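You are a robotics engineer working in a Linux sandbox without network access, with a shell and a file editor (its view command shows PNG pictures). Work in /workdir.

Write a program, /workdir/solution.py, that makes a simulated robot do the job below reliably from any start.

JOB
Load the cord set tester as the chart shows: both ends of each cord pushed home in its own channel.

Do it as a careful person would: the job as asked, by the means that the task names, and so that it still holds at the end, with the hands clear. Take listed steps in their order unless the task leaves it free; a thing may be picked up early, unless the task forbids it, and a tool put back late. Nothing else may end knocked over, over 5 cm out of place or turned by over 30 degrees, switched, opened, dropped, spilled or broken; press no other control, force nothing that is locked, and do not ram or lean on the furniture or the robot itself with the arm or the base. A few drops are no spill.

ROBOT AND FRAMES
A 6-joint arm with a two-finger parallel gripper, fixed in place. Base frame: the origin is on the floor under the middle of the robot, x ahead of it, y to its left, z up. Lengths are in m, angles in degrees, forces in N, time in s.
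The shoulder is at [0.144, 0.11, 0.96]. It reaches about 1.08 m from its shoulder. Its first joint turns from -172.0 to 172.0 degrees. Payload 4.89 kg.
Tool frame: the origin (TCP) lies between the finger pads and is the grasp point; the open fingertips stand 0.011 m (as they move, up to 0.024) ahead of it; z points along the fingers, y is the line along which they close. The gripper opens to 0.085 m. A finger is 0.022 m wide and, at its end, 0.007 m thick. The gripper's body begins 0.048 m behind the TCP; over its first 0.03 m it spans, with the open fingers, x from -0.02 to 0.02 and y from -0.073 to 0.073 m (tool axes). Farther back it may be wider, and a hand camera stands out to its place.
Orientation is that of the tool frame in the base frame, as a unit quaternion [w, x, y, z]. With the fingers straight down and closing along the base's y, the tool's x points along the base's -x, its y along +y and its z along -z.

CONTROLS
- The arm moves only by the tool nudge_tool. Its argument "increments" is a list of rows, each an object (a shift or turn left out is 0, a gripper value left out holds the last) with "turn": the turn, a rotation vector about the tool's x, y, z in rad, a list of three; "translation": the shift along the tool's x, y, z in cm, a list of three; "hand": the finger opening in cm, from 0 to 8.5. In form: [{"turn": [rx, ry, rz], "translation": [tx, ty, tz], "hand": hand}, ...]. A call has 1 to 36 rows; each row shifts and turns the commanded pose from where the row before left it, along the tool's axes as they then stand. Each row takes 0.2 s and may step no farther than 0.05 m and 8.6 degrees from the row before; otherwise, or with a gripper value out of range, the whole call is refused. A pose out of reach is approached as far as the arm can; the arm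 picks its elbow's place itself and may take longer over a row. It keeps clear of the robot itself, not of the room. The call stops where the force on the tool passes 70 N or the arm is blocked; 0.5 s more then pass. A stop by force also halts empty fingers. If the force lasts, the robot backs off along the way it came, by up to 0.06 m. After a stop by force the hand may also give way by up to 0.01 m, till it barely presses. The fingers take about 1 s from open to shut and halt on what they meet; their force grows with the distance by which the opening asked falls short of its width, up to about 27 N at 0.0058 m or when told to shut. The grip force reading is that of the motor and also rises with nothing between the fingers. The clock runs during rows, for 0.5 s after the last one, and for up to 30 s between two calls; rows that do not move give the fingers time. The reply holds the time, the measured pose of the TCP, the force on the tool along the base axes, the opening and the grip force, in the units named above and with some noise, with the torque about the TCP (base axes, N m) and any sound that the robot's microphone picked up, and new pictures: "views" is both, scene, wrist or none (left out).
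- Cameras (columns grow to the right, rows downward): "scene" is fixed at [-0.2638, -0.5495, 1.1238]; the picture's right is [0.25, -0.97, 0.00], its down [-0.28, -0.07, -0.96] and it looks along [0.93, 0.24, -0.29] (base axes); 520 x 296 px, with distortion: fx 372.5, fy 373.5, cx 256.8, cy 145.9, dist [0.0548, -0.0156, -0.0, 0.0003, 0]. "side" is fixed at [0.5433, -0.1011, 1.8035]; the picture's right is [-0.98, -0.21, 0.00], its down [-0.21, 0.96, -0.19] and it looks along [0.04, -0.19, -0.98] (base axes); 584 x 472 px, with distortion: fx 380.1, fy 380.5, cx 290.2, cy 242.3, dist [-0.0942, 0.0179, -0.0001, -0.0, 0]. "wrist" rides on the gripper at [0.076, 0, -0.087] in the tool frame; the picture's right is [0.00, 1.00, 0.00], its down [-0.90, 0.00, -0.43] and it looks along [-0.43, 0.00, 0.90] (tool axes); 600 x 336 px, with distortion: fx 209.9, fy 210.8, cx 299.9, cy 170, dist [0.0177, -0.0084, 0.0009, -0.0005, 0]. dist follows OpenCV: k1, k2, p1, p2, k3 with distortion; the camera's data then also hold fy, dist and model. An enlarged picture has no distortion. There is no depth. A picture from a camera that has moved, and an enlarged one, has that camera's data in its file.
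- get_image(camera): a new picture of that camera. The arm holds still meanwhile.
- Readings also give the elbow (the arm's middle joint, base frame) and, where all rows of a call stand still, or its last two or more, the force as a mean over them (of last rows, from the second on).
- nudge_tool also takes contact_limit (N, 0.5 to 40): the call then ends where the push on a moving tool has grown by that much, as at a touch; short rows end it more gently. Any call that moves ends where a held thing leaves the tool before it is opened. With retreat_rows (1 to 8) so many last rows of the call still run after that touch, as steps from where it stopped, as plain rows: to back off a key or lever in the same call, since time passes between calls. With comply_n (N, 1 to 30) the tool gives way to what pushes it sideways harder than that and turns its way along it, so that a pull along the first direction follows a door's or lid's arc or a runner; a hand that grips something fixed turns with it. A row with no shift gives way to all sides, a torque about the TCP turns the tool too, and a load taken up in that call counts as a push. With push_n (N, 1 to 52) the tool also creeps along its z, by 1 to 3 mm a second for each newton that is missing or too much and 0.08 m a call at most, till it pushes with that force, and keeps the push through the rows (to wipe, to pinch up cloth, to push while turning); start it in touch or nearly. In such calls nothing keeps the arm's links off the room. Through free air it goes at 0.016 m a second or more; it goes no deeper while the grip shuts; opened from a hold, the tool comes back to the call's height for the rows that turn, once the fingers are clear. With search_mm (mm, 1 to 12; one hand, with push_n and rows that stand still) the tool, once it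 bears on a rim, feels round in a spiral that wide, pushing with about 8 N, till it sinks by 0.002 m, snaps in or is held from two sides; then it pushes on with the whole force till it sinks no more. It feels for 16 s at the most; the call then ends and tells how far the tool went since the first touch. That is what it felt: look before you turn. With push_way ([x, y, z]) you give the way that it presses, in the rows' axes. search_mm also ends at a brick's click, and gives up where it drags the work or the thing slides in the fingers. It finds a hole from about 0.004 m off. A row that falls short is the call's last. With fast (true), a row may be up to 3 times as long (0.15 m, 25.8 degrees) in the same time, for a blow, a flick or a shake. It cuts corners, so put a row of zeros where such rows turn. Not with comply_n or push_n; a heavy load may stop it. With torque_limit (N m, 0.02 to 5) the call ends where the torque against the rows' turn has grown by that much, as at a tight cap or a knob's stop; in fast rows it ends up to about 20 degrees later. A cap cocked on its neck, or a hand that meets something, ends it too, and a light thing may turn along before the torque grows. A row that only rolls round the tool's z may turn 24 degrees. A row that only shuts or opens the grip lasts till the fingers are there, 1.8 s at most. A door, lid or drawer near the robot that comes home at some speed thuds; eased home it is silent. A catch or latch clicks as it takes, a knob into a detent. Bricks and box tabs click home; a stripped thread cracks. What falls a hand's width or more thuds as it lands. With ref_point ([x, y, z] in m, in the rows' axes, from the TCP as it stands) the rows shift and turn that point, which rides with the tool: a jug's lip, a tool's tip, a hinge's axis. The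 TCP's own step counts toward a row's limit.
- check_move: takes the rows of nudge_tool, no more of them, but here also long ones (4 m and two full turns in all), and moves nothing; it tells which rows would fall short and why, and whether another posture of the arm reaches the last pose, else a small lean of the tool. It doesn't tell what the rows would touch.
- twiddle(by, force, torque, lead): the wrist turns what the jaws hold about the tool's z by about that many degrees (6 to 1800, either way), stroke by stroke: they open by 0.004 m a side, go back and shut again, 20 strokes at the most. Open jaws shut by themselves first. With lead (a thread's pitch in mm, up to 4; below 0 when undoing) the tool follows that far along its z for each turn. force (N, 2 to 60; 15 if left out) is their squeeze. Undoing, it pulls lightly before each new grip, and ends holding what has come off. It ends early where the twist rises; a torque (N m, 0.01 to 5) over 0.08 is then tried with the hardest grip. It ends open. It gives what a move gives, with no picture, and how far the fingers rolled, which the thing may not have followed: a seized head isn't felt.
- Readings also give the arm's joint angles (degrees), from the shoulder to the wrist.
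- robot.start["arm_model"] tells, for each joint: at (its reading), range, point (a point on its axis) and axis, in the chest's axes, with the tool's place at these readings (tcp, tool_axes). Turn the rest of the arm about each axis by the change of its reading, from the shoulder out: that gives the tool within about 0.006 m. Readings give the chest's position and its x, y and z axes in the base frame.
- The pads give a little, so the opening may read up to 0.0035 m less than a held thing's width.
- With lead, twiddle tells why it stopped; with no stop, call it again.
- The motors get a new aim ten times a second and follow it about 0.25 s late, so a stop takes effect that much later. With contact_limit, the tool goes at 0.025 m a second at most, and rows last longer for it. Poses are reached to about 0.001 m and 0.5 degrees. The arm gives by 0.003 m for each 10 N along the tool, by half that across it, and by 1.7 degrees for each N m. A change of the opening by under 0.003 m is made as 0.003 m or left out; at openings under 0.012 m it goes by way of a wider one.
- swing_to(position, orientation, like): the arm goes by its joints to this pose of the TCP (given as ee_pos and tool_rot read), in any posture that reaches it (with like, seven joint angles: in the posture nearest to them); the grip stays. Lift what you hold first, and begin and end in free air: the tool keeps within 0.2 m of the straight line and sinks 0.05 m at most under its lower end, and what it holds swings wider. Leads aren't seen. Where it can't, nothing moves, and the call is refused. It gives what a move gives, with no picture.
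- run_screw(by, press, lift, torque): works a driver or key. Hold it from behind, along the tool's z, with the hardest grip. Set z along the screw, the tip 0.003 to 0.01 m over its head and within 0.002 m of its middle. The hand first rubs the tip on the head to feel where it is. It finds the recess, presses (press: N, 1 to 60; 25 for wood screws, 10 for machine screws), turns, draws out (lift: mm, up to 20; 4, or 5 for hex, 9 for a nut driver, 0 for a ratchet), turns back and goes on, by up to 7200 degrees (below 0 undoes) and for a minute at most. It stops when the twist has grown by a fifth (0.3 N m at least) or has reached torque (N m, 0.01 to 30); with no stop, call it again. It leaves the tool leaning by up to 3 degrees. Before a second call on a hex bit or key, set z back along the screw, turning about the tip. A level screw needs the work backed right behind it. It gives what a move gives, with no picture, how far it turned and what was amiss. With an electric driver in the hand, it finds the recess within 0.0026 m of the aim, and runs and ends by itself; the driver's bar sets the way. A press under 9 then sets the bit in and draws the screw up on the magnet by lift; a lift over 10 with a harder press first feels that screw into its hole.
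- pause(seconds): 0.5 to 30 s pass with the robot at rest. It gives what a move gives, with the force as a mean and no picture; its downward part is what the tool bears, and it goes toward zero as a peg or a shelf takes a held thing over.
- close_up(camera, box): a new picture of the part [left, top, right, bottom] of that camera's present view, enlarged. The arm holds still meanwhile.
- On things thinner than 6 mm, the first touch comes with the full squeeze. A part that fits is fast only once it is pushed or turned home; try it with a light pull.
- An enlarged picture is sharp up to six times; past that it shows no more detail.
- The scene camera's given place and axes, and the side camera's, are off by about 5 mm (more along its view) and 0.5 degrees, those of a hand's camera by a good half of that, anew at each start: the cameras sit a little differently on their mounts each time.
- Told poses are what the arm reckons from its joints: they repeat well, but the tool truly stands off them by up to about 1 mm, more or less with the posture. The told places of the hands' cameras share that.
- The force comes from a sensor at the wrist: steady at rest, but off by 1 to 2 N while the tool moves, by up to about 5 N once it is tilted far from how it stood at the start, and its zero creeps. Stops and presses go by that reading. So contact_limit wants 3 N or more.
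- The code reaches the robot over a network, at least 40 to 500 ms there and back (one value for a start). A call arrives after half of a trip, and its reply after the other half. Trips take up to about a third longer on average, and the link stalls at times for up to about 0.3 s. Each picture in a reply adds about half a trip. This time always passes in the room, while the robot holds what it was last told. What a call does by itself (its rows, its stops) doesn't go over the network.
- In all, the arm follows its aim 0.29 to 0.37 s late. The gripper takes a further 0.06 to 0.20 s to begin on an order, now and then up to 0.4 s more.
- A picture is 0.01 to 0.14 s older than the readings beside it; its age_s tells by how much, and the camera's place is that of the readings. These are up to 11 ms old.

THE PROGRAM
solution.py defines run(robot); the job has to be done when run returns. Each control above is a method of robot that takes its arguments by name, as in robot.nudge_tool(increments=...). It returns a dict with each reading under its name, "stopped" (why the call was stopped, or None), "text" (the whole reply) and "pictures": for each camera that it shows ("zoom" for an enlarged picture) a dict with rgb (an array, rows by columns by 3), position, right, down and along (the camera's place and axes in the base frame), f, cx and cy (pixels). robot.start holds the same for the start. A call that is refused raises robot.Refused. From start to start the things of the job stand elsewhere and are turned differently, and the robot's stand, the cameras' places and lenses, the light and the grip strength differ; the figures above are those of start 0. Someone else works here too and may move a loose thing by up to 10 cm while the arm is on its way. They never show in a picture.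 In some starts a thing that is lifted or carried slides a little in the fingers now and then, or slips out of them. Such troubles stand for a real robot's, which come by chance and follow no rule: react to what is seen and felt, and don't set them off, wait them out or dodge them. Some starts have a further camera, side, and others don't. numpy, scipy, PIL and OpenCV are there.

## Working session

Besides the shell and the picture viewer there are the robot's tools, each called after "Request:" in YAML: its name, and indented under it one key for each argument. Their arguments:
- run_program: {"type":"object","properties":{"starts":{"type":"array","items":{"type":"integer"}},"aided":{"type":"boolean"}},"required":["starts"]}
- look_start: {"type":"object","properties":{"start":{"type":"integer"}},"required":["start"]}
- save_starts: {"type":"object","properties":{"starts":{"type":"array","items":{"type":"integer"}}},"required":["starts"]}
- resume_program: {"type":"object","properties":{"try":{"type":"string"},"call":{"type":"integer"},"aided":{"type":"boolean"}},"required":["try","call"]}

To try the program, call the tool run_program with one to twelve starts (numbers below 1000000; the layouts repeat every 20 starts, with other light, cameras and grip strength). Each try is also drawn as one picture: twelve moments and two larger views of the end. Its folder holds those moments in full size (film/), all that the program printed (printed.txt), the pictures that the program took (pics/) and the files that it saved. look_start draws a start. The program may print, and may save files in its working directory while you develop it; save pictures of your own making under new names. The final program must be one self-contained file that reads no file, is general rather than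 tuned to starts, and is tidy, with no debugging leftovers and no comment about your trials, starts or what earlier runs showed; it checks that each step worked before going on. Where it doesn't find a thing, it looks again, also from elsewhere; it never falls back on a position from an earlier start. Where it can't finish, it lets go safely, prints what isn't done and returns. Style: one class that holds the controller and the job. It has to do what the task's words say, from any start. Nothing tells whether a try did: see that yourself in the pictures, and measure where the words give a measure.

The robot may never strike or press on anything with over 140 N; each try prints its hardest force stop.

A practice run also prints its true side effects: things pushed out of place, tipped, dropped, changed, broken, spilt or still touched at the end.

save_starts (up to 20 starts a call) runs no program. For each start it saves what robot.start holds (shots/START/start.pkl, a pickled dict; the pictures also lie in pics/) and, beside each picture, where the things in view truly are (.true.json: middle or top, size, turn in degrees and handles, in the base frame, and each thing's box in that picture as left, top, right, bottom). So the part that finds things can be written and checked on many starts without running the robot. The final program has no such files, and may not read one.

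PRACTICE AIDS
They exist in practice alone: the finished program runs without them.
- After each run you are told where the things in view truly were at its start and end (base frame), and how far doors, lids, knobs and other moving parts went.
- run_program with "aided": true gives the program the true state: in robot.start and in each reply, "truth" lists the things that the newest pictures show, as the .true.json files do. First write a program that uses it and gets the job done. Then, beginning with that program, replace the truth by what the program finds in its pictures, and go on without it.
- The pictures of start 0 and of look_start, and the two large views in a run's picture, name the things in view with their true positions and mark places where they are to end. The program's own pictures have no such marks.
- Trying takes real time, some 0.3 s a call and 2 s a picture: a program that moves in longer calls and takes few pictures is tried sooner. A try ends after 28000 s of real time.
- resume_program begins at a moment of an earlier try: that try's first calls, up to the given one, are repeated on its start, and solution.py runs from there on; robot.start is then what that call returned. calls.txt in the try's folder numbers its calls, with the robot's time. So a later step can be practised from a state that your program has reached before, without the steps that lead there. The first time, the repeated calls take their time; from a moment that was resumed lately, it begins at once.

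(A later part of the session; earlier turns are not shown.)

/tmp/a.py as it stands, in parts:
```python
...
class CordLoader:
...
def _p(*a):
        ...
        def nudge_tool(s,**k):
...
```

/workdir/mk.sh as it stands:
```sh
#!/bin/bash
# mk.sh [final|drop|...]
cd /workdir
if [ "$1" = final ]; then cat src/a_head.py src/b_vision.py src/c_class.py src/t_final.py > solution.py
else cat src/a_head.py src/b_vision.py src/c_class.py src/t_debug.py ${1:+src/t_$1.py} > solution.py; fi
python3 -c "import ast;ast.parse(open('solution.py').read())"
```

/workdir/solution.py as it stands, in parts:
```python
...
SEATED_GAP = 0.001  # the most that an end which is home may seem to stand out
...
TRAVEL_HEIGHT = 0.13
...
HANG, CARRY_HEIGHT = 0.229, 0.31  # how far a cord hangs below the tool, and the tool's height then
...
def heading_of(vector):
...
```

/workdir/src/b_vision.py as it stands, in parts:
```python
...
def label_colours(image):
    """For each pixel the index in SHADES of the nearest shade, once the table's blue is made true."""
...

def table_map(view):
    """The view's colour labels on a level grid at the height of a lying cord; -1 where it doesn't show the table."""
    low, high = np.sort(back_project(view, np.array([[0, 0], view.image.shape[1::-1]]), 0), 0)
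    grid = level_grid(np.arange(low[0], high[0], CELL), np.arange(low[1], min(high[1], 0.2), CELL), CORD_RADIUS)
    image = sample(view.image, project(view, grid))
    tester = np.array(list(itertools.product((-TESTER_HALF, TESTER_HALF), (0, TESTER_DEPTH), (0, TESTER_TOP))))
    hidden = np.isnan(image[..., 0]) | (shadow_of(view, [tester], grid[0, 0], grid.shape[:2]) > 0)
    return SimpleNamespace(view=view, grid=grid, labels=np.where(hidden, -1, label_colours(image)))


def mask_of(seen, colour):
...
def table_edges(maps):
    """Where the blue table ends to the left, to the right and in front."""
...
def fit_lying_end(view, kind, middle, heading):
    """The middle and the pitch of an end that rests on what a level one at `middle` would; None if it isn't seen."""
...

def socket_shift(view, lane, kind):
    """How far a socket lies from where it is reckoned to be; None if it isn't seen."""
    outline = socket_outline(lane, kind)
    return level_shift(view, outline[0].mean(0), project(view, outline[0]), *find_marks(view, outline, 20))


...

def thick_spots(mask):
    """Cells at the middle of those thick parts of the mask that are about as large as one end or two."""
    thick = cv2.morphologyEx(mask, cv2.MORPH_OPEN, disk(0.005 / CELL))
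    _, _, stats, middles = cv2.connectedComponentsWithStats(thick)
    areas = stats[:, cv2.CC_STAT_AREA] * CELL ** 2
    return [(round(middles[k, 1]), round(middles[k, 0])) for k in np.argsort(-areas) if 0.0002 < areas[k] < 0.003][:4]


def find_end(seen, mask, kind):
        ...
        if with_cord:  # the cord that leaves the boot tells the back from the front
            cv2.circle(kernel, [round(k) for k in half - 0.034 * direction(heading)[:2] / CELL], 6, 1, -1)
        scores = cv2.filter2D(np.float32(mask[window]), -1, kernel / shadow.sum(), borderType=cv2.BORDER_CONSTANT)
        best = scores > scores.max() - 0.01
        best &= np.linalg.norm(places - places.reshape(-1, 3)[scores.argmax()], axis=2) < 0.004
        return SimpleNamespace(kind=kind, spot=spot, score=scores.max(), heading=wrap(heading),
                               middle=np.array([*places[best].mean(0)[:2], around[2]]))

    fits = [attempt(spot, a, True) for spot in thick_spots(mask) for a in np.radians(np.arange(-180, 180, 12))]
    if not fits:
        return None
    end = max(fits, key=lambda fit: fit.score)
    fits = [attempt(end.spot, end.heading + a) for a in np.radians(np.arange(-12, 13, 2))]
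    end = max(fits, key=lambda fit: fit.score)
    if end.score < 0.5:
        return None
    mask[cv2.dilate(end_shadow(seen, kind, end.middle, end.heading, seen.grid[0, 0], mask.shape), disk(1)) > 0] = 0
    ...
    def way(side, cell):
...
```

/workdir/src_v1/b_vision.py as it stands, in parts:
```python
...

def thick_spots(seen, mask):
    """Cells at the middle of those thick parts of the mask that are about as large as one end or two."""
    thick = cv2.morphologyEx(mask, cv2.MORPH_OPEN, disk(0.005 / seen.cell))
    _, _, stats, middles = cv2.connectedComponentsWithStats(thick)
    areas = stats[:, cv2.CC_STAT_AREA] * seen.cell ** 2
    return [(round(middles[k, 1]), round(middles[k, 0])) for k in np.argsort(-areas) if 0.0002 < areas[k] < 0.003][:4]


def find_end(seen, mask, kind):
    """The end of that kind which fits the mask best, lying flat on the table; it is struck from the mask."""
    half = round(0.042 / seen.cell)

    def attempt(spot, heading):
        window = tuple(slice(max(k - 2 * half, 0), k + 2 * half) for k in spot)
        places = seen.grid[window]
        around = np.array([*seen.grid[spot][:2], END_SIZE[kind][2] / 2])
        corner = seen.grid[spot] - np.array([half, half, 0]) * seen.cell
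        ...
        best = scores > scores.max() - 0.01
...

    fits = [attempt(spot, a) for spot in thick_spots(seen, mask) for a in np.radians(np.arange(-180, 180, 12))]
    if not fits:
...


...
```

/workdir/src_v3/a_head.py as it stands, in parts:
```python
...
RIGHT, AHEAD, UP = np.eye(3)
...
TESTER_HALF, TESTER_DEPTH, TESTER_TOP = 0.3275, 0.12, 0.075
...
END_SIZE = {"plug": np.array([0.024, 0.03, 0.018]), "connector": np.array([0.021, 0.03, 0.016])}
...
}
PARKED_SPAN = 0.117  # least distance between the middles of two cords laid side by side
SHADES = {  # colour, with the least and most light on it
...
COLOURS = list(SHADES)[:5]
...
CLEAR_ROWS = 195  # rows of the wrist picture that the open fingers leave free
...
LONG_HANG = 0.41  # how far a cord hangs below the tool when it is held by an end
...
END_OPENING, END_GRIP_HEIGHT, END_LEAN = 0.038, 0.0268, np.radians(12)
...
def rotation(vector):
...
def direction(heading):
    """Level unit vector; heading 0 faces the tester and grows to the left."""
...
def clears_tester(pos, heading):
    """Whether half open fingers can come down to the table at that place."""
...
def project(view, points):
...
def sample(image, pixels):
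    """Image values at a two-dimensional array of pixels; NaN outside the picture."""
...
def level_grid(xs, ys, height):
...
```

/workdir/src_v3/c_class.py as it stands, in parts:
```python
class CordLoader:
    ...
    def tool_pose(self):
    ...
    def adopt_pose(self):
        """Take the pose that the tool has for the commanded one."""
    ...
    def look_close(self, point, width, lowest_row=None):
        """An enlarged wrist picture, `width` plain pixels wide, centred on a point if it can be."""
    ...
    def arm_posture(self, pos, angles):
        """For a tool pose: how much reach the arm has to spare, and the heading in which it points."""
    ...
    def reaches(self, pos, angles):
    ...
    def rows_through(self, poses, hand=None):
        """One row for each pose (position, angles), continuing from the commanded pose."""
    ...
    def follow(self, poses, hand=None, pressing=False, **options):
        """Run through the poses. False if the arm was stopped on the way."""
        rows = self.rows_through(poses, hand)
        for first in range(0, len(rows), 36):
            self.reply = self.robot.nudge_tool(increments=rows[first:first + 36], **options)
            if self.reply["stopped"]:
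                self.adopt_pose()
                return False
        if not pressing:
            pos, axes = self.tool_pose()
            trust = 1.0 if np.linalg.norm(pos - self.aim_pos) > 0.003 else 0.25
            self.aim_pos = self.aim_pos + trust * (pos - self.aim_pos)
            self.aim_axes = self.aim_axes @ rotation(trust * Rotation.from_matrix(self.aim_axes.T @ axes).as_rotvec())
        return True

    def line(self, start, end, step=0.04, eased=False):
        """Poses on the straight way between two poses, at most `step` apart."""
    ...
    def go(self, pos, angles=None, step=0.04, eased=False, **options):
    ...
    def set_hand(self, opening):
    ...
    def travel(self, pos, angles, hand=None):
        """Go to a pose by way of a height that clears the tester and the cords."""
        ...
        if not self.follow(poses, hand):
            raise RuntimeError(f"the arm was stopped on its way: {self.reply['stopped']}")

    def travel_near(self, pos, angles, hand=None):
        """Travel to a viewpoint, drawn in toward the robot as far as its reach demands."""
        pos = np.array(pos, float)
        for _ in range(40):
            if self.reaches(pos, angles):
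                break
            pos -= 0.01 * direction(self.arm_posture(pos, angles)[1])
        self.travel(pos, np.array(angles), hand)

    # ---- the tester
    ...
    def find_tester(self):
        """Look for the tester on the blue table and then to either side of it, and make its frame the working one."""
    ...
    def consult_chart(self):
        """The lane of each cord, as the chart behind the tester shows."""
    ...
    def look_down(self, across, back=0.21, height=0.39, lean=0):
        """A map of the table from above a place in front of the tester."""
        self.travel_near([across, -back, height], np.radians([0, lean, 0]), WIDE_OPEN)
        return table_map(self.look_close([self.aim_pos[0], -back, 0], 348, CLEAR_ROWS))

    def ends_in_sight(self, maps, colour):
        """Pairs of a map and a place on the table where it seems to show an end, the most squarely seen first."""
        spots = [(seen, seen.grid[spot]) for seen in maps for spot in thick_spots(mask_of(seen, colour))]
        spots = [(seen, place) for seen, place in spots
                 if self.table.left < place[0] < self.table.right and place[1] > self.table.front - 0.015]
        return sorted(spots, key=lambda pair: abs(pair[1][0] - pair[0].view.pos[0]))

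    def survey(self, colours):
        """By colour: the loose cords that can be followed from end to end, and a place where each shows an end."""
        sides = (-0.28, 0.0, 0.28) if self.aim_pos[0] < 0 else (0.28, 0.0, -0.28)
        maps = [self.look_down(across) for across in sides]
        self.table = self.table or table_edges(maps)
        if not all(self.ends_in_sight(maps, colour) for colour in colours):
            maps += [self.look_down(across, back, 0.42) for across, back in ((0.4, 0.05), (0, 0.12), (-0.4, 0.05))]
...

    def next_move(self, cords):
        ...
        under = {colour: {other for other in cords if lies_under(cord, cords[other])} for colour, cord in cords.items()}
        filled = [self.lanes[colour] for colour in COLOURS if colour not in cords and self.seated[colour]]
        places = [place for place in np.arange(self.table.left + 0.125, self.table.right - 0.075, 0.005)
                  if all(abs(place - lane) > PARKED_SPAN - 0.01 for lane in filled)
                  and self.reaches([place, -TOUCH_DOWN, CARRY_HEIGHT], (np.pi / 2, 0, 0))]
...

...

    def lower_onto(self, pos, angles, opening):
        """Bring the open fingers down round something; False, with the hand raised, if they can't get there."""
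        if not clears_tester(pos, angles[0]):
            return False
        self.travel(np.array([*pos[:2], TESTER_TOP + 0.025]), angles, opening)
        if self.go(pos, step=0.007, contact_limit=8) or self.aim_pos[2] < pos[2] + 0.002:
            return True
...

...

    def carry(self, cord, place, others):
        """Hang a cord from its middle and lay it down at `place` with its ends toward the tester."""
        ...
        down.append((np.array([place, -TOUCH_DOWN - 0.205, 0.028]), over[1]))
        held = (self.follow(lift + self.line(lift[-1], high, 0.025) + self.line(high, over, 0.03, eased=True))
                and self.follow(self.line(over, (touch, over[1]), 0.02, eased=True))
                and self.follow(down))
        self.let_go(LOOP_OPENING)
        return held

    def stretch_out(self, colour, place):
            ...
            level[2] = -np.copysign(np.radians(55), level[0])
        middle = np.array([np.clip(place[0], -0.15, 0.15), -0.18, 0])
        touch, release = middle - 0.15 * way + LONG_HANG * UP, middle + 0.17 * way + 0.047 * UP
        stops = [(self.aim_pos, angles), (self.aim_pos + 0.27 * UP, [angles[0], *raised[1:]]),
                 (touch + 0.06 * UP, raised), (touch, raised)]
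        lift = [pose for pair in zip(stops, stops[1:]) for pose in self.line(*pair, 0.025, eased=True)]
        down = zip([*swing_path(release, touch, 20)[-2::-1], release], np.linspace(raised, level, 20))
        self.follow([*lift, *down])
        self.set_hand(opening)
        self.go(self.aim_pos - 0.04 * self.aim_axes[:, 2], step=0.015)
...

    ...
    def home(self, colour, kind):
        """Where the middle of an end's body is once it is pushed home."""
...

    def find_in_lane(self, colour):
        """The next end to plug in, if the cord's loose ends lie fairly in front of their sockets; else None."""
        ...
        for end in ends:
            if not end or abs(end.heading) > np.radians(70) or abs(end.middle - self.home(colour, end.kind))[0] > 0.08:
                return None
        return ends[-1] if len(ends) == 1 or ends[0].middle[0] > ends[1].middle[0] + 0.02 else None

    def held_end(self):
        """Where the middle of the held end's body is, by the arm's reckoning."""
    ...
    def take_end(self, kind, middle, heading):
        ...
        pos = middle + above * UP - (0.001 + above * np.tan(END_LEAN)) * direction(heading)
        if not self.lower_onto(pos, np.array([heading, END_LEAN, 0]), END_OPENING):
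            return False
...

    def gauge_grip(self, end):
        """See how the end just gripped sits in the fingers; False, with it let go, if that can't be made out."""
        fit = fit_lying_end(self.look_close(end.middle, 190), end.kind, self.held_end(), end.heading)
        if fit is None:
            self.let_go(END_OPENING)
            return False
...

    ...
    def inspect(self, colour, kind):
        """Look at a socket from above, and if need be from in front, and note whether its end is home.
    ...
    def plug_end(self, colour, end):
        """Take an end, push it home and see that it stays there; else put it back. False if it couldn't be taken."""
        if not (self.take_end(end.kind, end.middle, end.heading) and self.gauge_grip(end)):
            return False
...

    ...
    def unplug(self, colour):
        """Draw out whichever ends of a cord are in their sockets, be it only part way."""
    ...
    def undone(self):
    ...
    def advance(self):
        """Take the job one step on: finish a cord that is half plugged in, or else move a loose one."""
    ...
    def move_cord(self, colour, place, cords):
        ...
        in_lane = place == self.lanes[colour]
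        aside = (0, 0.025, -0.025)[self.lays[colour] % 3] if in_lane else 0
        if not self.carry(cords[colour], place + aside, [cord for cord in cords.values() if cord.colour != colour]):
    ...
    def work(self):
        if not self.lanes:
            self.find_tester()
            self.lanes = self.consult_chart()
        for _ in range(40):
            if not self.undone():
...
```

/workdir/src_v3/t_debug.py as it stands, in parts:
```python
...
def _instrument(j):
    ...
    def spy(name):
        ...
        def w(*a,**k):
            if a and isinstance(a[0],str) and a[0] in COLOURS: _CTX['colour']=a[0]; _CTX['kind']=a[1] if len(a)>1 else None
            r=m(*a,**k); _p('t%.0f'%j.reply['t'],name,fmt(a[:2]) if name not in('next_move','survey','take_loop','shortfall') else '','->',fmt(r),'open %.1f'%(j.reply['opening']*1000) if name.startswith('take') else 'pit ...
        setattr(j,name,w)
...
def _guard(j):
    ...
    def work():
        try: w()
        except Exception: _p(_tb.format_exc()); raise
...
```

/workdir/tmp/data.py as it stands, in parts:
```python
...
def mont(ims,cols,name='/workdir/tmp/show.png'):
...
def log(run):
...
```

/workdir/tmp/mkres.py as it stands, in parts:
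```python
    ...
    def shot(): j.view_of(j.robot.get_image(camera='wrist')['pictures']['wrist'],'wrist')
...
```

View /workdir/tmp/show.png

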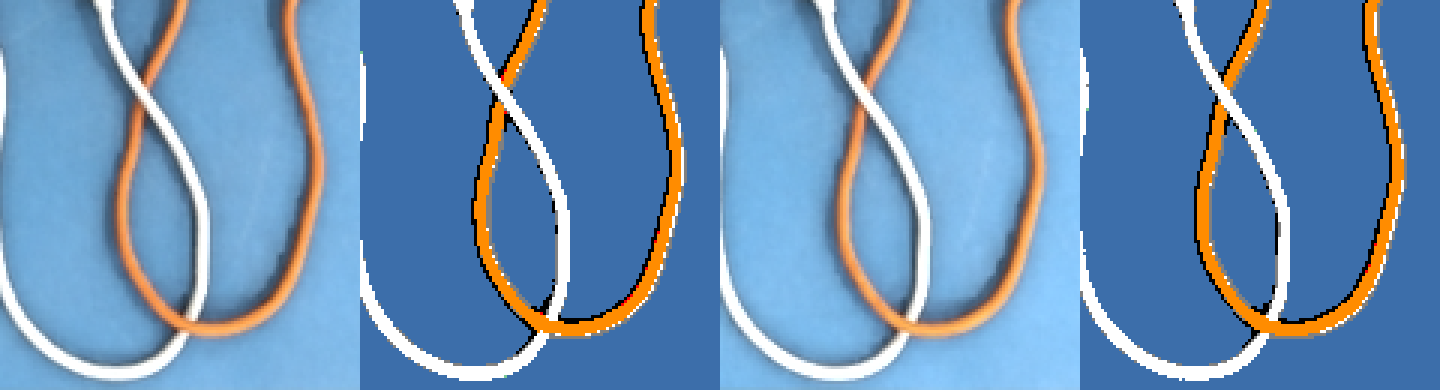

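```bash
cd /workdir; python3 - <<'E'
def sub(p,pairs):
    s=open(p).read()
    for a,b in pairs:
        assert s.count(a)==1,(s.count(a),a)
        s=s.replace(a,b)
    open(p,'w').write(s)
sub('src/a_head.py',[
("PARKED_SPAN =","LOOP_REACH = 0.2  # how far from the tester the loop of a plugged cord may stand\nPARKED_SPAN ="),
])
sub('src/b_vision.py',[
("def table_map(view):","def table_map(view, table):"),
("    return SimpleNamespace(view=view, grid=grid, labels=","    return SimpleNamespace(view=view, table=table, grid=grid, labels="),
('''def thick_spots(mask):
    """Cells at the middle of those thick parts of the mask that are about as large as one end or two."""''',
'''def thick_spots(seen, mask):
    """Cells at the middle of those thick parts of the mask that lie on the table and are as large as an end or two."""'''),
('''    return [(round(middles[k, 1]), round(middles[k, 0])) for k in np.argsort(-areas) if 0.0002 < areas[k] < 0.003][:4]
''','''    spots = [(round(middles[k, 1]), round(middles[k, 0])) for k in np.argsort(-areas) if 0.0002 < areas[k] < 0.003]
    return [spot for spot in spots if seen.table.left < seen.grid[spot][0] < seen.table.right
            and seen.grid[spot][1] > seen.table.front - 0.008][:4]
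'''),
("for spot in thick_spots(mask) for a in","for spot in thick_spots(seen, mask) for a in"),
('''def socket_shift(''','''def crossed_by_cord(view, colour, kind, middle, heading):
    """Whether a cord of another colour runs over the top of an end."""
    half = END_SIZE[kind] / 2
    top = level_grid(np.linspace(-1, 1, 15) * (half[0] - 0.002), np.linspace(-1, 1, 9) * (half[1] - 0.004), half[2])
    others = [k for k, other in enumerate(COLOURS) if other != colour]
    foreign = np.isin(label_colours(view.image), others).astype(np.float32)
    return np.nan_to_num(sample(foreign, project(view, middle + top @ rotation(heading * UP).T))).min(0).max() > 0.5


def socket_shift('''),
])
sub('src/c_class.py',[
('''        """Run through the poses. False if the arm was stopped on the way."""
        rows = self.rows_through(poses, hand)
        for first in range(0, len(rows), 36):
            self.reply = self.robot.nudge_tool(increments=rows[first:first + 36], **options)
            if self.reply["stopped"]:
                self.adopt_pose()
                return False
        if not pressing:
            pos, axes = self.tool_pose()
            trust = 1.0 if np.linalg.norm(pos - self.aim_pos) > 0.003 else 0.25
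            self.aim_pos = self.aim_pos + trust * (pos - self.aim_pos)
            self.aim_axes = self.aim_axes @ rotation(trust * Rotation.from_matrix(self.aim_axes.T @ axes).as_rotvec())
        return True
''','''        """Run through the poses. False if the arm was stopped on the way or fell well short."""
        for first in range(0, len(poses), 36):
            self.reply = self.robot.nudge_tool(increments=self.rows_through(poses[first:first + 36], hand), **options)
            pos, axes = self.tool_pose()
            shift, spin = pos - self.aim_pos, Rotation.from_matrix(self.aim_axes.T @ axes).as_rotvec()
            if self.reply["stopped"] or np.linalg.norm(shift) > 0.02 or np.linalg.norm(spin) > np.radians(10):
                self.adopt_pose()
                return False
        if pressing:
            return True
        if np.linalg.norm(shift) > 0.003 or np.linalg.norm(spin) > np.radians(3):
            self.adopt_pose()
        else:
            self.aim_pos, self.aim_axes = self.aim_pos + shift / 4, self.aim_axes @ rotation(spin / 4)
        return True
'''),
('''            raise RuntimeError(f"the arm was stopped on its way: {self.reply['stopped']}")

    def travel_near(self, pos, angles, hand=None):
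        """Travel to a viewpoint, drawn in toward the robot as far as its reach demands."""
        pos = np.array(pos, float)
        for _ in range(40):
            if self.reaches(pos, angles):
                break
            pos -= 0.01 * direction(self.arm_posture(pos, angles)[1])
        self.travel(pos, np.array(angles), hand)
''','''            raise RuntimeError(f"the arm did not get to its place: {self.reply['stopped'] or 'out of reach'}")

    def within_reach(self, pos, angles):
        """The pose, drawn in toward the robot as far as its reach demands."""
        pos = np.array(pos, float)
        for _ in range(40):
            if self.reaches(pos, angles):
                break
            pos -= 0.01 * direction(self.arm_posture(pos, angles)[1])
        return pos, np.array(angles)

    def travel_near(self, pos, angles, hand=None):
        self.travel(*self.within_reach(pos, angles), hand)
'''),
("348, CLEAR_ROWS))","348, CLEAR_ROWS), self.table)"),
('''for spot in thick_spots(mask_of(seen, colour))]
        spots = [(seen, place) for seen, place in spots
                 if self.table.left < place[0] < self.table.right and place[1] > self.table.front - 0.015]
''','''for spot in thick_spots(seen, mask_of(seen, colour))]
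'''),
('''        sides = (-0.28, 0.0, 0.28) if self.aim_pos[0] < 0 else (0.28, 0.0, -0.28)
        maps = [self.look_down(across) for across in sides]
        self.table = self.table or table_edges(maps)
''','''        maps = self.look_along_table()
'''),
('''    def ends_in_sight(''','''    def look_along_table(self):
        return [self.look_down(across) for across in np.copysign(0.28, self.aim_pos[0]) * np.array([1, 0, -1])]

    def ends_in_sight('''),
('''    def lower_onto(self, pos, angles, opening):
        """Bring the open fingers down round something; False, with the hand raised, if they can't get there."""
        if not clears_tester(pos, angles[0]):
            return False
        self.travel(np.array([*pos[:2], TESTER_TOP + 0.025]), angles, opening)
''','''    def lower_onto(self, pos, angles, opening, parting=False):
        """Bring the open fingers down round something; False, with the hand raised, if they can't get there.

        Parting fingers come down nearly shut and open just over the thing, which keeps higher cords out of them.
        """
        if not clears_tester(pos, angles[0]):
            return False
        self.travel(np.array([*pos[:2], TESTER_TOP + 0.025]), angles, 0.004 if parting else opening)
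        if parting:
            self.go(pos + 0.021 * UP, step=0.007, contact_limit=5)
            self.set_hand(opening)
'''),
('''    def carry(self''','''    def set_down(self):
        """Lower whatever the hand still holds to the table."""
        if self.lanes and self.reply["grasp_force"] > 10 and self.reply["opening"] > 0.0015:
            self.go(np.array([self.aim_pos[0], -0.2, 0.045]), [self.angles[0], 0, 0], step=0.01, contact_limit=20)

    def carry(self'''),
('''        held = (self.follow(lift + self.line(lift[-1], high, 0.025) + self.line(high, over, 0.03, eased=True))
                and self.follow(self.line(over, (touch, over[1]), 0.02, eased=True))
                and self.follow(down))
''','''        care = {"contact_limit": 12} if start[1] > -LOOP_REACH else {}
        held = (self.follow(lift + self.line(lift[-1], high, 0.025) + self.line(high, over, 0.03, eased=True), **care)
                and self.follow(self.line(over, (touch, over[1]), 0.02, eased=True))
                and self.follow(down))
        if not held:
            self.set_down()
'''),
('''        middle = np.array([np.clip(place[0], -0.15, 0.15), -0.18, 0])
        touch, release = middle - 0.15 * way + LONG_HANG * UP, middle + 0.17 * way + 0.047 * UP
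        stops = [(self.aim_pos, angles), (self.aim_pos + 0.27 * UP, [angles[0], *raised[1:]]),
                 (touch + 0.06 * UP, raised), (touch, raised)]
''','''        touches = [np.array([x, -0.18, LONG_HANG]) - 0.15 * way for x in np.arange(-0.15, 0.2, 0.02)]
        touch = min(touches, key=lambda pos: (not self.reaches(pos + 0.06 * UP, raised),
                                              abs((pos + 0.15 * way - place)[0])))
        release = touch + 0.32 * way + (0.047 - LONG_HANG) * UP
        stops = [(self.aim_pos, angles), self.within_reach(self.aim_pos + 0.27 * UP, [angles[0], *raised[1:]]),
                 self.within_reach(touch + 0.06 * UP, raised), self.within_reach(touch, raised)]
'''),
('''        self.follow([*lift, *down])
''','''        if not (self.follow(lift, contact_limit=12) and self.follow(list(down))):
            self.set_down()
'''),
('''            if not end or abs(end.heading) > np.radians(70) or abs(end.middle - self.home(colour, end.kind))[0] > 0.08:
                return None
''','''            if not end or abs(end.heading) > np.radians(70) or abs(end.middle - self.home(colour, end.kind))[0] > 0.08:
                return None
            if any(abs(end.middle[0] - lane) < 0.055 for lane in self.filled_lanes(colour)):
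                return None
'''),
('''    def find_in_lane(''','''    def filled_lanes(self, *but):
        """The lanes in which some cord, other than those named, is plugged in."""
        return [lane for colour, lane in self.lanes.items() if self.seated[colour] and colour not in but]

    def find_in_lane('''),
('''        filled = [self.lanes[colour] for colour in COLOURS if colour not in cords and self.seated[colour]]
''',''),
("for lane in filled)","for lane in self.filled_lanes())"),
("np.array([heading, END_LEAN, 0]), END_OPENING):","np.array([heading, END_LEAN, 0]), END_OPENING, parting=True):"),
('''    def gauge_grip(self, end):
        """See how the end just gripped sits in the fingers; False, with it let go, if that can't be made out."""
        fit = fit_lying_end(self.look_close(end.middle, 190), end.kind, self.held_end(), end.heading)
        if fit is None:
''','''    def gauge_grip(self, colour, end):
        """See how the end just gripped sits in the fingers; False, with it let go, if it isn't alone there."""
        view = self.look_close(end.middle, 190)
        fit = fit_lying_end(view, end.kind, self.held_end(), end.heading)
        if fit is None or crossed_by_cord(view, colour, end.kind, fit[0], end.heading):
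'''),
("self.gauge_grip(end))","self.gauge_grip(colour, end))"),
("aside = (0, 0.025, -0.025)","aside = (0, -0.018, 0.018)"),
('''            self.find_tester()
''','''            self.find_tester()
            self.table = table_edges(self.look_along_table())
'''),
])
E
sed -n '/def work/,$p' src/c_class.py
```

```text
    def work(self):
        if not self.lanes:
            self.find_tester()
            self.table = table_edges(self.look_along_table())
            self.lanes = self.consult_chart()
        for _ in range(40):
            if not self.undone():
                for colour, kind in itertools.product(self.lanes, END_SIZE):
                    self.inspect(colour, kind)
                if not self.undone():
                    return
            self.advance()

    def stand_clear(self):
        """Set down whatever the hand holds, let go and raise the hand."""
        self.adopt_pose()
        if self.lanes and self.reply["grasp_force"] > 10:
            self.go(np.array([self.aim_pos[0], -0.2, 0.045]), step=0.01, contact_limit=20)
        self.let_go(END_OPENING)
        self.rise()

    def load(self):
        """Do the job. After any trouble, let go and take it up again, twice at most; then tell what isn't done."""
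        for _ in range(3):
            try:
                self.work()
                break
            except Exception as trouble:
                print(f"Interrupted: {trouble}")
            finally:
                self.stand_clear()
        print("Not plugged in: " + ", ".join(self.undone()) if self.undone() else "All cords are plugged in.")
```

```bash
cd /workdir; python3 - <<'E'
p='src/c_class.py'; s=open(p).read()
a=s.index('    def work(self):')
s=s[:a]+'''    def all_home(self):
        """Look at every socket once more. A cord with an end that has come part way out is unplugged."""
        for colour in self.lanes:
            if any([SEATED_GAP < self.inspect(colour, kind) < np.inf for kind in END_SIZE]):
                self.unplug(colour)
        return not self.undone()

    def work(self):
        """Go on till every end has been seen home in one last round. False if it doesn't come to that."""
        if not self.lanes:
            self.find_tester()
            self.table = table_edges(self.look_along_table())
            self.lanes = self.consult_chart()
        for _ in range(40):
            if not self.undone() and self.all_home():
                return True
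            self.advance()
        return False

    def stand_clear(self):
        """Set down whatever the hand holds, let go and raise the hand, giving way to any cord that it is caught on."""
        self.adopt_pose()
        self.set_down()
        self.set_hand(END_OPENING)
        for _ in range(5):
            high = self.within_reach([*self.aim_pos[:2], CARRY_HEIGHT], [self.angles[0], 0, 0])
            if self.go(*high, contact_limit=8):
                return
            pull = direction(heading_of(self.reply["force"]) - self.turn)
            self.go(np.array([*(self.aim_pos + 0.07 * pull)[:2], TRAVEL_HEIGHT]), step=0.01)

    def load(self):
        """Do the job. After any trouble, let go and take it up again, a few times; then tell what isn't done."""
        done = False
        for _ in range(5):
            try:
                done = self.work()
                break
            except Exception as trouble:
                print(f"Interrupted: {trouble}")
            finally:
                self.stand_clear()
        if done:
            print("All cords are plugged in.")
        else:
            print("Not done: " + (", ".join(self.undone()) or "the last check of the sockets"))
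'''
open(p,'w').write(s)
E
sed -i "s/fmt(a\[:2\]) if name/fmt(a[:2]) if name/" src/t_debug.py; ./mk.sh; cd tmp; cat > g1.py <<'E'
from data import *
import solution as S, re
from multiprocessing import Pool
cv2.setNumThreads(1)
def one(d):
    r=d.split('/')[-2]; o=log(r); out=[]
    L=[(float(m.group(1)),m.group(2),np.array([float(x) for x in m.group(3).split()])/1000,float(m.group(4))) for m in re.finditer(r"t(\d+) gauge_grip \['(\w+) \[(.*?)\] (\S+)°",open(d[:-3]+'txt').read())]
    for e in o['log']:
        if 'gauge_grip' in e['who'] and L:
            t,kind,mid,h=min(L,key=lambda x:abs(x[0]-e['t'])); h=np.radians(h)
            fit=S.fit_lying_end(e['v'],kind,e['pose'][0]+e['pose'][1]@e['grip'],h)
            out.append((r,round(e['t']),e['ctx']['colour'],kind,None if fit is None else bool(S.crossed_by_cord(e['v'],e['ctx']['colour'],kind,fit[0],h))))
    return out
if __name__=='__main__':
    with Pool(2) as p: O=sum(p.map(one,[d for d in sorted(glob.glob('/workdir/runs/0*/log.pkl')) if d.split('/')[-2][:3] in('015','016','019','023')],1),[])
    print(len(O),[x for x in O if x[4] is not False])
E
time OMP_NUM_THREADS=1 OPENBLAS_NUM_THREADS=1 python3 g1.py
```

```text
356 [('023_start219', 982, 'orange', 'connector', True)]
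real	2m9.422s
user	3m47.366s
sys	0m20.182s
```

```bash
cd /workdir; python3 tmp/mkres.py 023_start219 white,black,red,yellow <<'E'
j.seated['orange']={'plug'}
sh=j.set_hand
def set_hand(o):
    shot(); r=sh(o); shot(); return r
j.set_hand=set_hand
E
```

```text
(no output)
```

Request:
resume_program:
  try: "023_start219"
  call: 463

```text
start 219: the program ran to its end; ended at 1042 s after 49 calls; force stops 0; side effects: none; picture: runs/025_start219/film.png
truly, at the start (base frame, m): white cord middle [0.432, -0.357, 0.744]; white plug middle [0.541, -0.387, 0.749], turned -114.0 degrees; white connector middle [0.509, -0.438, 0.748], turned -122.0 degrees; orange cord middle [0.373, -0.462, 0.744]; orange plug middle [0.474, -0.514, 0.749], turned -132.0 degrees; orange connector middle [0.433, -0.558, 0.748], turned -140.0 degrees; black cord middle [0.607, -0.202, 0.745]; black plug middle [0.721, -0.19, 0.749], turned -91.0 degrees; black connector middle [0.707, -0.249, 0.748], turned -99.0 degrees; red cord middle [0.208, -0.562, 0.744]; red plug middle [0.312, -0.608, 0.749], turned -120.0 degrees; red connector middle [0.273, -0.654, 0.748], turned -128.0 degrees; yellow cord middle [0.575, -0.24, 0.745]; yellow plug middle [0.653, -0.322, 0.749], turned -152.0 degrees; yellow connector middle [0.599, -0.35, 0.748], turned -160.0 degrees
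truly, at the end (base frame, m): white cord middle [0.679, -0.234, 0.761]; white plug middle [0.771, -0.293, 0.78], turned -135.0 degrees; white connector middle [0.731, -0.332, 0.78], turned -135.0 degrees; orange cord middle [0.584, -0.329, 0.761]; orange plug middle [0.682, -0.381, 0.78], turned -135.0 degrees; orange connector middle [0.642, -0.42, 0.78], turned -135.0 degrees; black cord middle [0.505, -0.408, 0.764]; black plug middle [0.594, -0.47, 0.78], turned -135.0 degrees; black connector middle [0.554, -0.509, 0.78], turned -135.0 degrees; red cord middle [0.416, -0.498, 0.761]; red plug middle [0.506, -0.558, 0.78], turned -135.0 degrees; red connector middle [0.465, -0.597, 0.78], turned -135.0 degrees; yellow cord middle [0.317, -0.595, 0.761]; yellow plug middle [0.417, -0.646, 0.78], turned -135.0 degrees; yellow connector middle [0.377, -0.686, 0.78], turned -135.0 degrees
Not done: the last check of the sockets
```

```bash
cd /workdir; grep -v _shift runs/025_start219/log.txt | cut -c1-150 | head -30; cd tmp; python3 - <<'E'
from data import *
o=log('025_start219'); es=[e for e in o['log'] if e['who'][0] in('shot','look_close')][:10]
ims=[]
for e in es:
    im=e['v'].image
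    if e['who'][0]=='shot': im=cv2.resize(im[90:230,175:425],(600,336))
    im=np.ascontiguousarray(im[::-1,::-1].astype(np.uint8)); cv2.putText(im,'%.0f %s'%(e['t'],e['who'][1]),(3,14),0,0.5,(0,255,0),1); ims.append(cv2.resize(im,None,fx=.66,fy=.66))
mont(ims,4)
E
```

```text
t978 find_in_lane ['orange'] -> connector [-61.2 -89.9   8. ] -26° s0.93 
t991 take_end ['connector', array([-61.2, -89.9,   8. ])] -> True open 20.9
t991 gauge_grip ['orange', 'connector [-61.2 -89.9   8. ] -26° s0.93'] -> True pitch 0.5 grip [-2.4 -0.  20.1]
     t999 stop:  heard: None F [-0.4 -2.   0.8] open 0.0209 y -10.5
     t1002 stop:  heard: snap F [  2.5 -21.1   3.8] open 0.0209 y 1.3
t1003 push_home ['orange', 'connector'] -> True 
t1011 inspect ['white', 'plug'] -> -0.0007 
t1014 inspect ['white', 'connector'] -> -0.0007 
t1016 inspect ['orange', 'plug'] -> -0.0005 
t1018 inspect ['orange', 'connector'] -> -0.0007 
t1020 inspect ['black', 'plug'] -> -0.0007 
t1022 inspect ['black', 'connector'] -> -0.0012 
t1024 inspect ['red', 'plug'] -> -0.0009 
t1026 inspect ['red', 'connector'] -> -0.0011 
t1028 inspect ['yellow', 'plug'] -> -0.0008 
t1030 inspect ['yellow', 'connector'] -> -0.0008 
seated {'white': {'plug', 'connector'}, 'orange': {'plug', 'connector'}, 'black': {'plug', 'connector'}, 'red': {'plug', 'connector'}, 'yellow': {'pluTraceback (most recent call last):
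  File "<stdin>", line 8, in <module>
  File "/workdir/tmp/data.py", line 10, in mont
    h=max(i.shape[0] for i in ims); w=max(i.shape[1] for i in ims)
ValueError: max() iterable argument is empty
```

View /workdir/tmp/show.png

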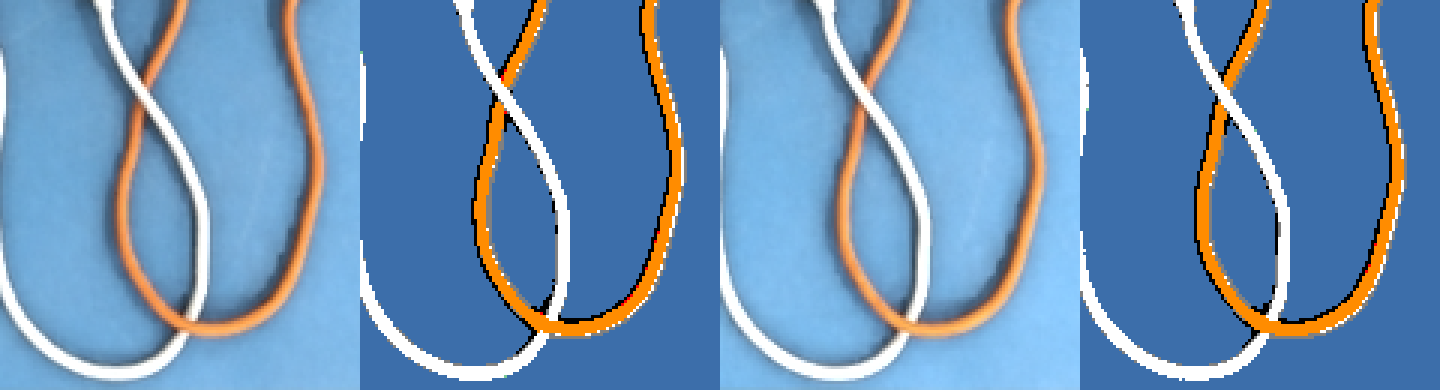

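```bash
cd /workdir; sed -i 's/        try: w()/        try: return w()/' src/t_debug.py; cd tmp; cat > sh.py <<'E'
"""sh.py run first count: logged pictures in order"""
from data import *
o=log(sys.argv[1]); a=int(sys.argv[2]); es=o['log'][a:a+int(sys.argv[3])]
ims=[]
for e in es:
    im=e['v'].image
    if e['v'].focal[0]<250 and len(sys.argv)<5: im=cv2.resize(im[100:240,175:425],(600,336))
    im=np.ascontiguousarray(im[::-1,::-1].astype(np.uint8)); cv2.putText(im,'%.0f %s'%(e['t'],e['who'][0]),(3,20),0,0.7,(0,255,0),2); ims.append(cv2.resize(im,None,fx=.66,fy=.66))
mont(ims,4)
E
python3 sh.py 025_start219 0 8
```

```text
(no output)
```

View /workdir/tmp/show.png

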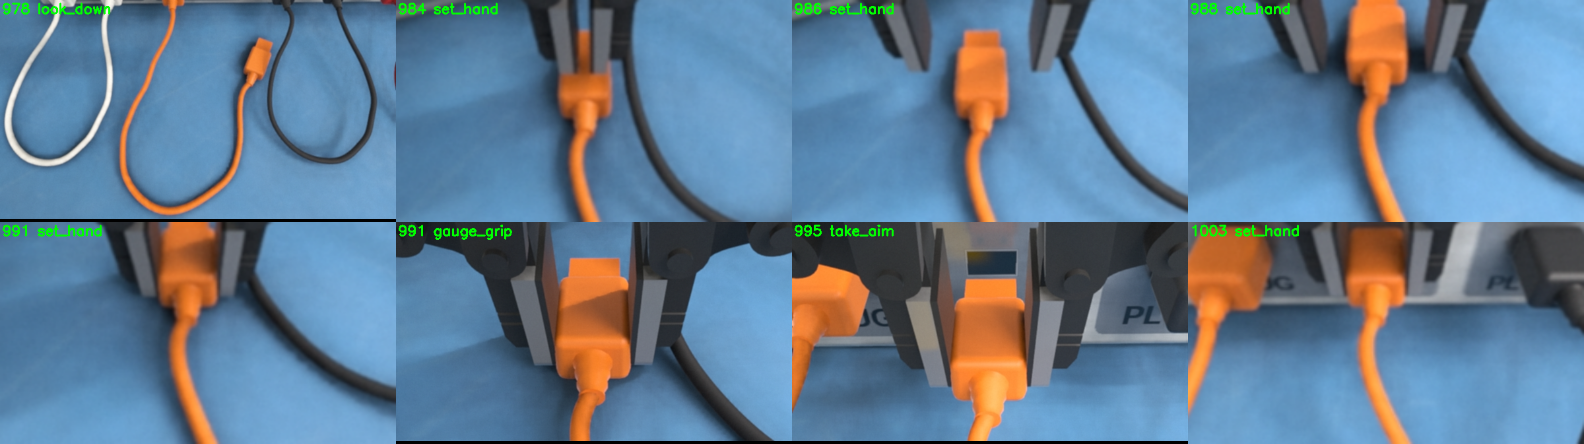

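```bash
cd /workdir; python3 tmp/mkres.py 023_start219 white,orange,black,red,yellow <<'E'
go=j.go
def g(*a,**k):
    r=go(*a,**k)
    if _sys._getframe(1).f_code.co_name=='stand_clear': _p('go',r,j.aim_pos*1000,j.reply['force']); shot()
    return r
j.go=g
shot(); j.stand_clear()
E
```

```text
(no output)
```

Request:
resume_program:
  try: "023_start219"
  call: 477

```text
start 219: the program ran to its end; ended at 3057 s after 813 calls; force stops 2, the hardest at 116 N; side effects: none; picture: runs/026_start219/film.png
truly, at the start (base frame, m): white cord middle [0.432, -0.357, 0.744]; white plug middle [0.541, -0.387, 0.749], turned -114.0 degrees; white connector middle [0.509, -0.438, 0.748], turned -122.0 degrees; orange cord middle [0.373, -0.462, 0.744]; orange plug middle [0.474, -0.514, 0.749], turned -132.0 degrees; orange connector middle [0.433, -0.558, 0.748], turned -140.0 degrees; black cord middle [0.607, -0.202, 0.745]; black plug middle [0.721, -0.19, 0.749], turned -91.0 degrees; black connector middle [0.707, -0.249, 0.748], turned -99.0 degrees; red cord middle [0.208, -0.562, 0.744]; red plug middle [0.312, -0.608, 0.749], turned -120.0 degrees; red connector middle [0.273, -0.654, 0.748], turned -128.0 degrees; yellow cord middle [0.575, -0.24, 0.745]; yellow plug middle [0.653, -0.322, 0.749], turned -152.0 degrees; yellow connector middle [0.599, -0.35, 0.748], turned -160.0 degrees
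truly, at the end (base frame, m): white cord middle [0.68, -0.234, 0.76]; white plug middle [0.771, -0.293, 0.78], turned -135.0 degrees; white connector middle [0.731, -0.332, 0.78], turned -135.0 degrees; orange cord middle [0.583, -0.329, 0.761]; orange plug middle [0.682, -0.381, 0.78], turned -135.0 degrees; orange connector middle [0.642, -0.42, 0.78], turned -135.0 degrees; black cord middle [0.361, -0.56, 0.768]; black plug middle [0.213, -0.613, 0.749], turned 130.0 degrees; black connector middle [0.456, -0.424, 0.753], turned -9.0 degrees; red cord middle [0.431, -0.486, 0.763]; red plug middle [0.505, -0.557, 0.78], turned -135.0 degrees; red connector middle [0.466, -0.597, 0.78], turned -136.0 degrees; yellow cord middle [0.317, -0.597, 0.76]; yellow plug middle [0.417, -0.646, 0.78], turned -135.0 degrees; yellow connector middle [0.377, -0.686, 0.78], turned -135.0 degrees
Interrupted: the arm did not get to its place: stopped in row 7: the force on the tool passed its limit at 116 N (the readings are from after the stop); the commanded pose is now the measured one
Not done: black plug, black connector
```

```bash
cd /workdir; grep -v _shift runs/026_start219/log.txt | grep -v '^ *File\|\^\^\|^    [a-z]' | cut -c1-150 | head -42; python3 tmp/seq.py 026 | cut -c1-1500; cd tmp; python3 sh.py 026_start219 0 4 x
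```

```text
     t1012 stop: in row 1: the force on the tool changed by as much a heard: None F [13.9 -0.8 -7.6] open 0.0407 y 0.0
go False [-167.   -44.    99.9] [-10.4, -9.3, -7.6]
go True [-102.4  -47.2  133.1] [0.2, -0.7, -0.2]
     t1018 stop: in row 1: the force on the tool changed by as much a heard: None F [ 2.8 -0.5 -4.8] open 0.0389 y 0.0
go False [-101.   -47.8  150.9] [-2.3, -1.6, -4.8]
go True [-32.5 -60.  130.3] [-0.2, 0.1, 0.1]
     t1025 stop: in row 2: the force on the tool changed by as much a heard: None F [-0.   0.8 -4.7] open 0.0382 y 0.0
go False [-33.8 -59.4 172.5] [0.6, -0.6, -4.7]
go True [-33.6  10.5 130.3] [-0.1, -0.8, 0.5]
     t1031 stop: in row 2: the force on the tool changed by as much a heard: None F [-0.1 -1.3 -5.3] open 0.0382 y 0.0
go False [-33.9   9.5 165.7] [-0.9, 1.0, -5.3]
go True [-37.4 -60.2 130.4] [0.5, -1.1, 0.3]
     t1038 stop: in row 2: the force on the tool changed by as much a heard: None F [ 0.3  1.3 -5.6] open 0.0382 y 0.0
go False [-37.7 -59.5 174.1] [0.7, -1.1, -5.6]
go True [-22.3   8.7 130.5] [-0.6, -0.6, 0.7]
     t1045 stop: in row 7: the force on the tool passed its limit at  heard: None F [ 21.8  -0.2 -10.1] open 0.0853 y 0.0
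Traceback (most recent call last):
RuntimeError: the arm did not get to its place: stopped in row 7: the force on the tool passed its limit at 116 N (the readings are from after the sto

     t1051 stop: in row 1: the force on the tool changed by as much a heard: None F [19.4  0.  -8.7] open 0.0418 y 0.0
go False [-161.5  -38.7  110.1] [-13.7, -13.7, -8.7]
go True [-97.4 -38.8 133.4] [-0.1, -0.1, -1.2]
go True [-97.7 -39.  310. ] [0.1, -0.7, -0.1]
t1065 inspect ['white', 'plug'] -> -0.0004 
t1067 inspect ['white', 'connector'] -> -0.0009 
t1069 inspect ['orange', 'plug'] -> -0.0008 
t1071 inspect ['orange', 'connector'] -> -0.0007 
t1075 inspect ['black', 'plug'] -> 0.0046 
t1078 inspect ['black', 'connector'] -> -0.004 
t1082 inspect ['black', 'plug'] -> 0.0047 
t1091 take_end ['plug', array([-28. , -19.7,  40. ])] -> True open 24.1
     t1094 stop:  heard: pop F [ 1.1 -0.1  0.6] open 0.0241 y -60.0
t1100 put_back ['black', 'plug'] -> None 
t1104 inspect ['black', 'plug'] -> inf 
t1108 inspect ['black', 'connector'] -> 0.0045 
t1118 take_end ['connector', array([ 28. , -19.5,  40. ])] -> True open 21.2
     t1121 stop:  heard: pop F [ 1.   0.8 -0.4] open 0.0212 y -60.3
t1126 put_back ['black', 'connector'] -> None 
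t1131 inspect ['black', 'connector'] -> inf 
t1131 unplug ['black'] -> None 
t1133 inspect ['red', 'plug'] -> -0.0011 
t1135 inspect ['red', 'connector'] -> -0.0011 
026_start219 t1045 stop: in row 7: the force on the tool passed its limit at  heard: None F [ 21.8  -0. raise RuntimeError(f"the arm did not get to its place: {self.reply['stopped'] or 'out of r RuntimeError: the arm did not get to its place: stopped in row 7: the force on the tool pa unplug1131 | 1209:STRETCH-b | 1225:b0.0 nolane1276 unplug1285 | 1295:b0.0 nolane1327 unplug1336 | 1352:b0.0 nolane1386 unplug1395 | 1405:b0.0 nolane1436 unplug1445 | 1456:b0.0 noloop | 1490:b0.0 noloop | 1574:STRETCH-b | 1584:b0.0 noloop | 1606:b0.0 noloop | 1689:STRETCH-b | 1759:STRETCH-b | 1768:b0.0 noloop | 1792:b0.0 noloop | 1863:STRETCH-b | 1933:STRETCH-b | 2004:STRETCH-b | 2013:b0.0 noloop | 2027:b0.0 nolane2060 unplug2069 | 2079:b0.0 noloop | 2106:b0.0 noloop | 2182:STRETCH-b | 2192:b0.0 noloop | 2218:b0.0 noloop | 2296:STRETCH-b | 2364:STRETCH-b | 2375:b0.0 noloop | 2402:b0.0 noloop | 2478:STRETCH-b | 2553:STRETCH-b | 2619:STRETCH-b | 2629:b0.0 noloop | 2654:b0.0 noloop | 2730:STRETCH-b | 2798:STRETCH-b | 2808:b0.0 noloop | 2834:b0.0 noloop | 2908:STRETCH-b | 2977:STRETCH-b | 3047:STRETCH-b
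```

View /workdir/tmp/show.png

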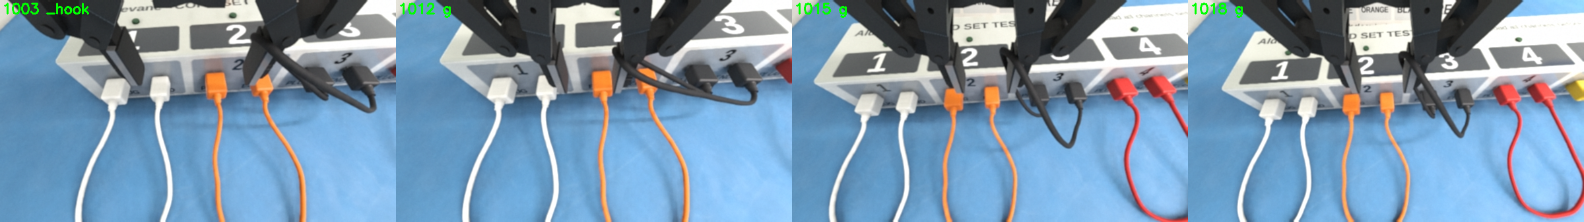

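```bash
cd /workdir/tmp; cat > sv2.py <<'E'
"""sv2.py run t,t,..: the central survey picture nearest after each time (or lane picture for t<0)"""
from data import *
o=log(sys.argv[1]); ims=[]
for t in map(float,sys.argv[2].split(',')):
    es=[e for e in o['log'] if 'look_down' in e['who'] and (t<0 or abs(e['v'].pos[0])<0.1 and 'survey' in e['who'])]
    e=min(es,key=lambda e:abs(e['t']-abs(t)))
    im=np.ascontiguousarray(e['v'].image[::-1,::-1].astype(np.uint8)); cv2.putText(im,'%.0f'%e['t'],(3,330),0,0.7,(255,0,255),2); ims.append(cv2.resize(im,None,fx=.75,fy=.75))
mont(ims,4)
E
python3 sv2.py 026_start219 1145,1222,-1276,1292,-1327,1345,-1386,1402,-1436,1452,1470,1510,1580,1620,1700,1765
```

```text
(no output)
```

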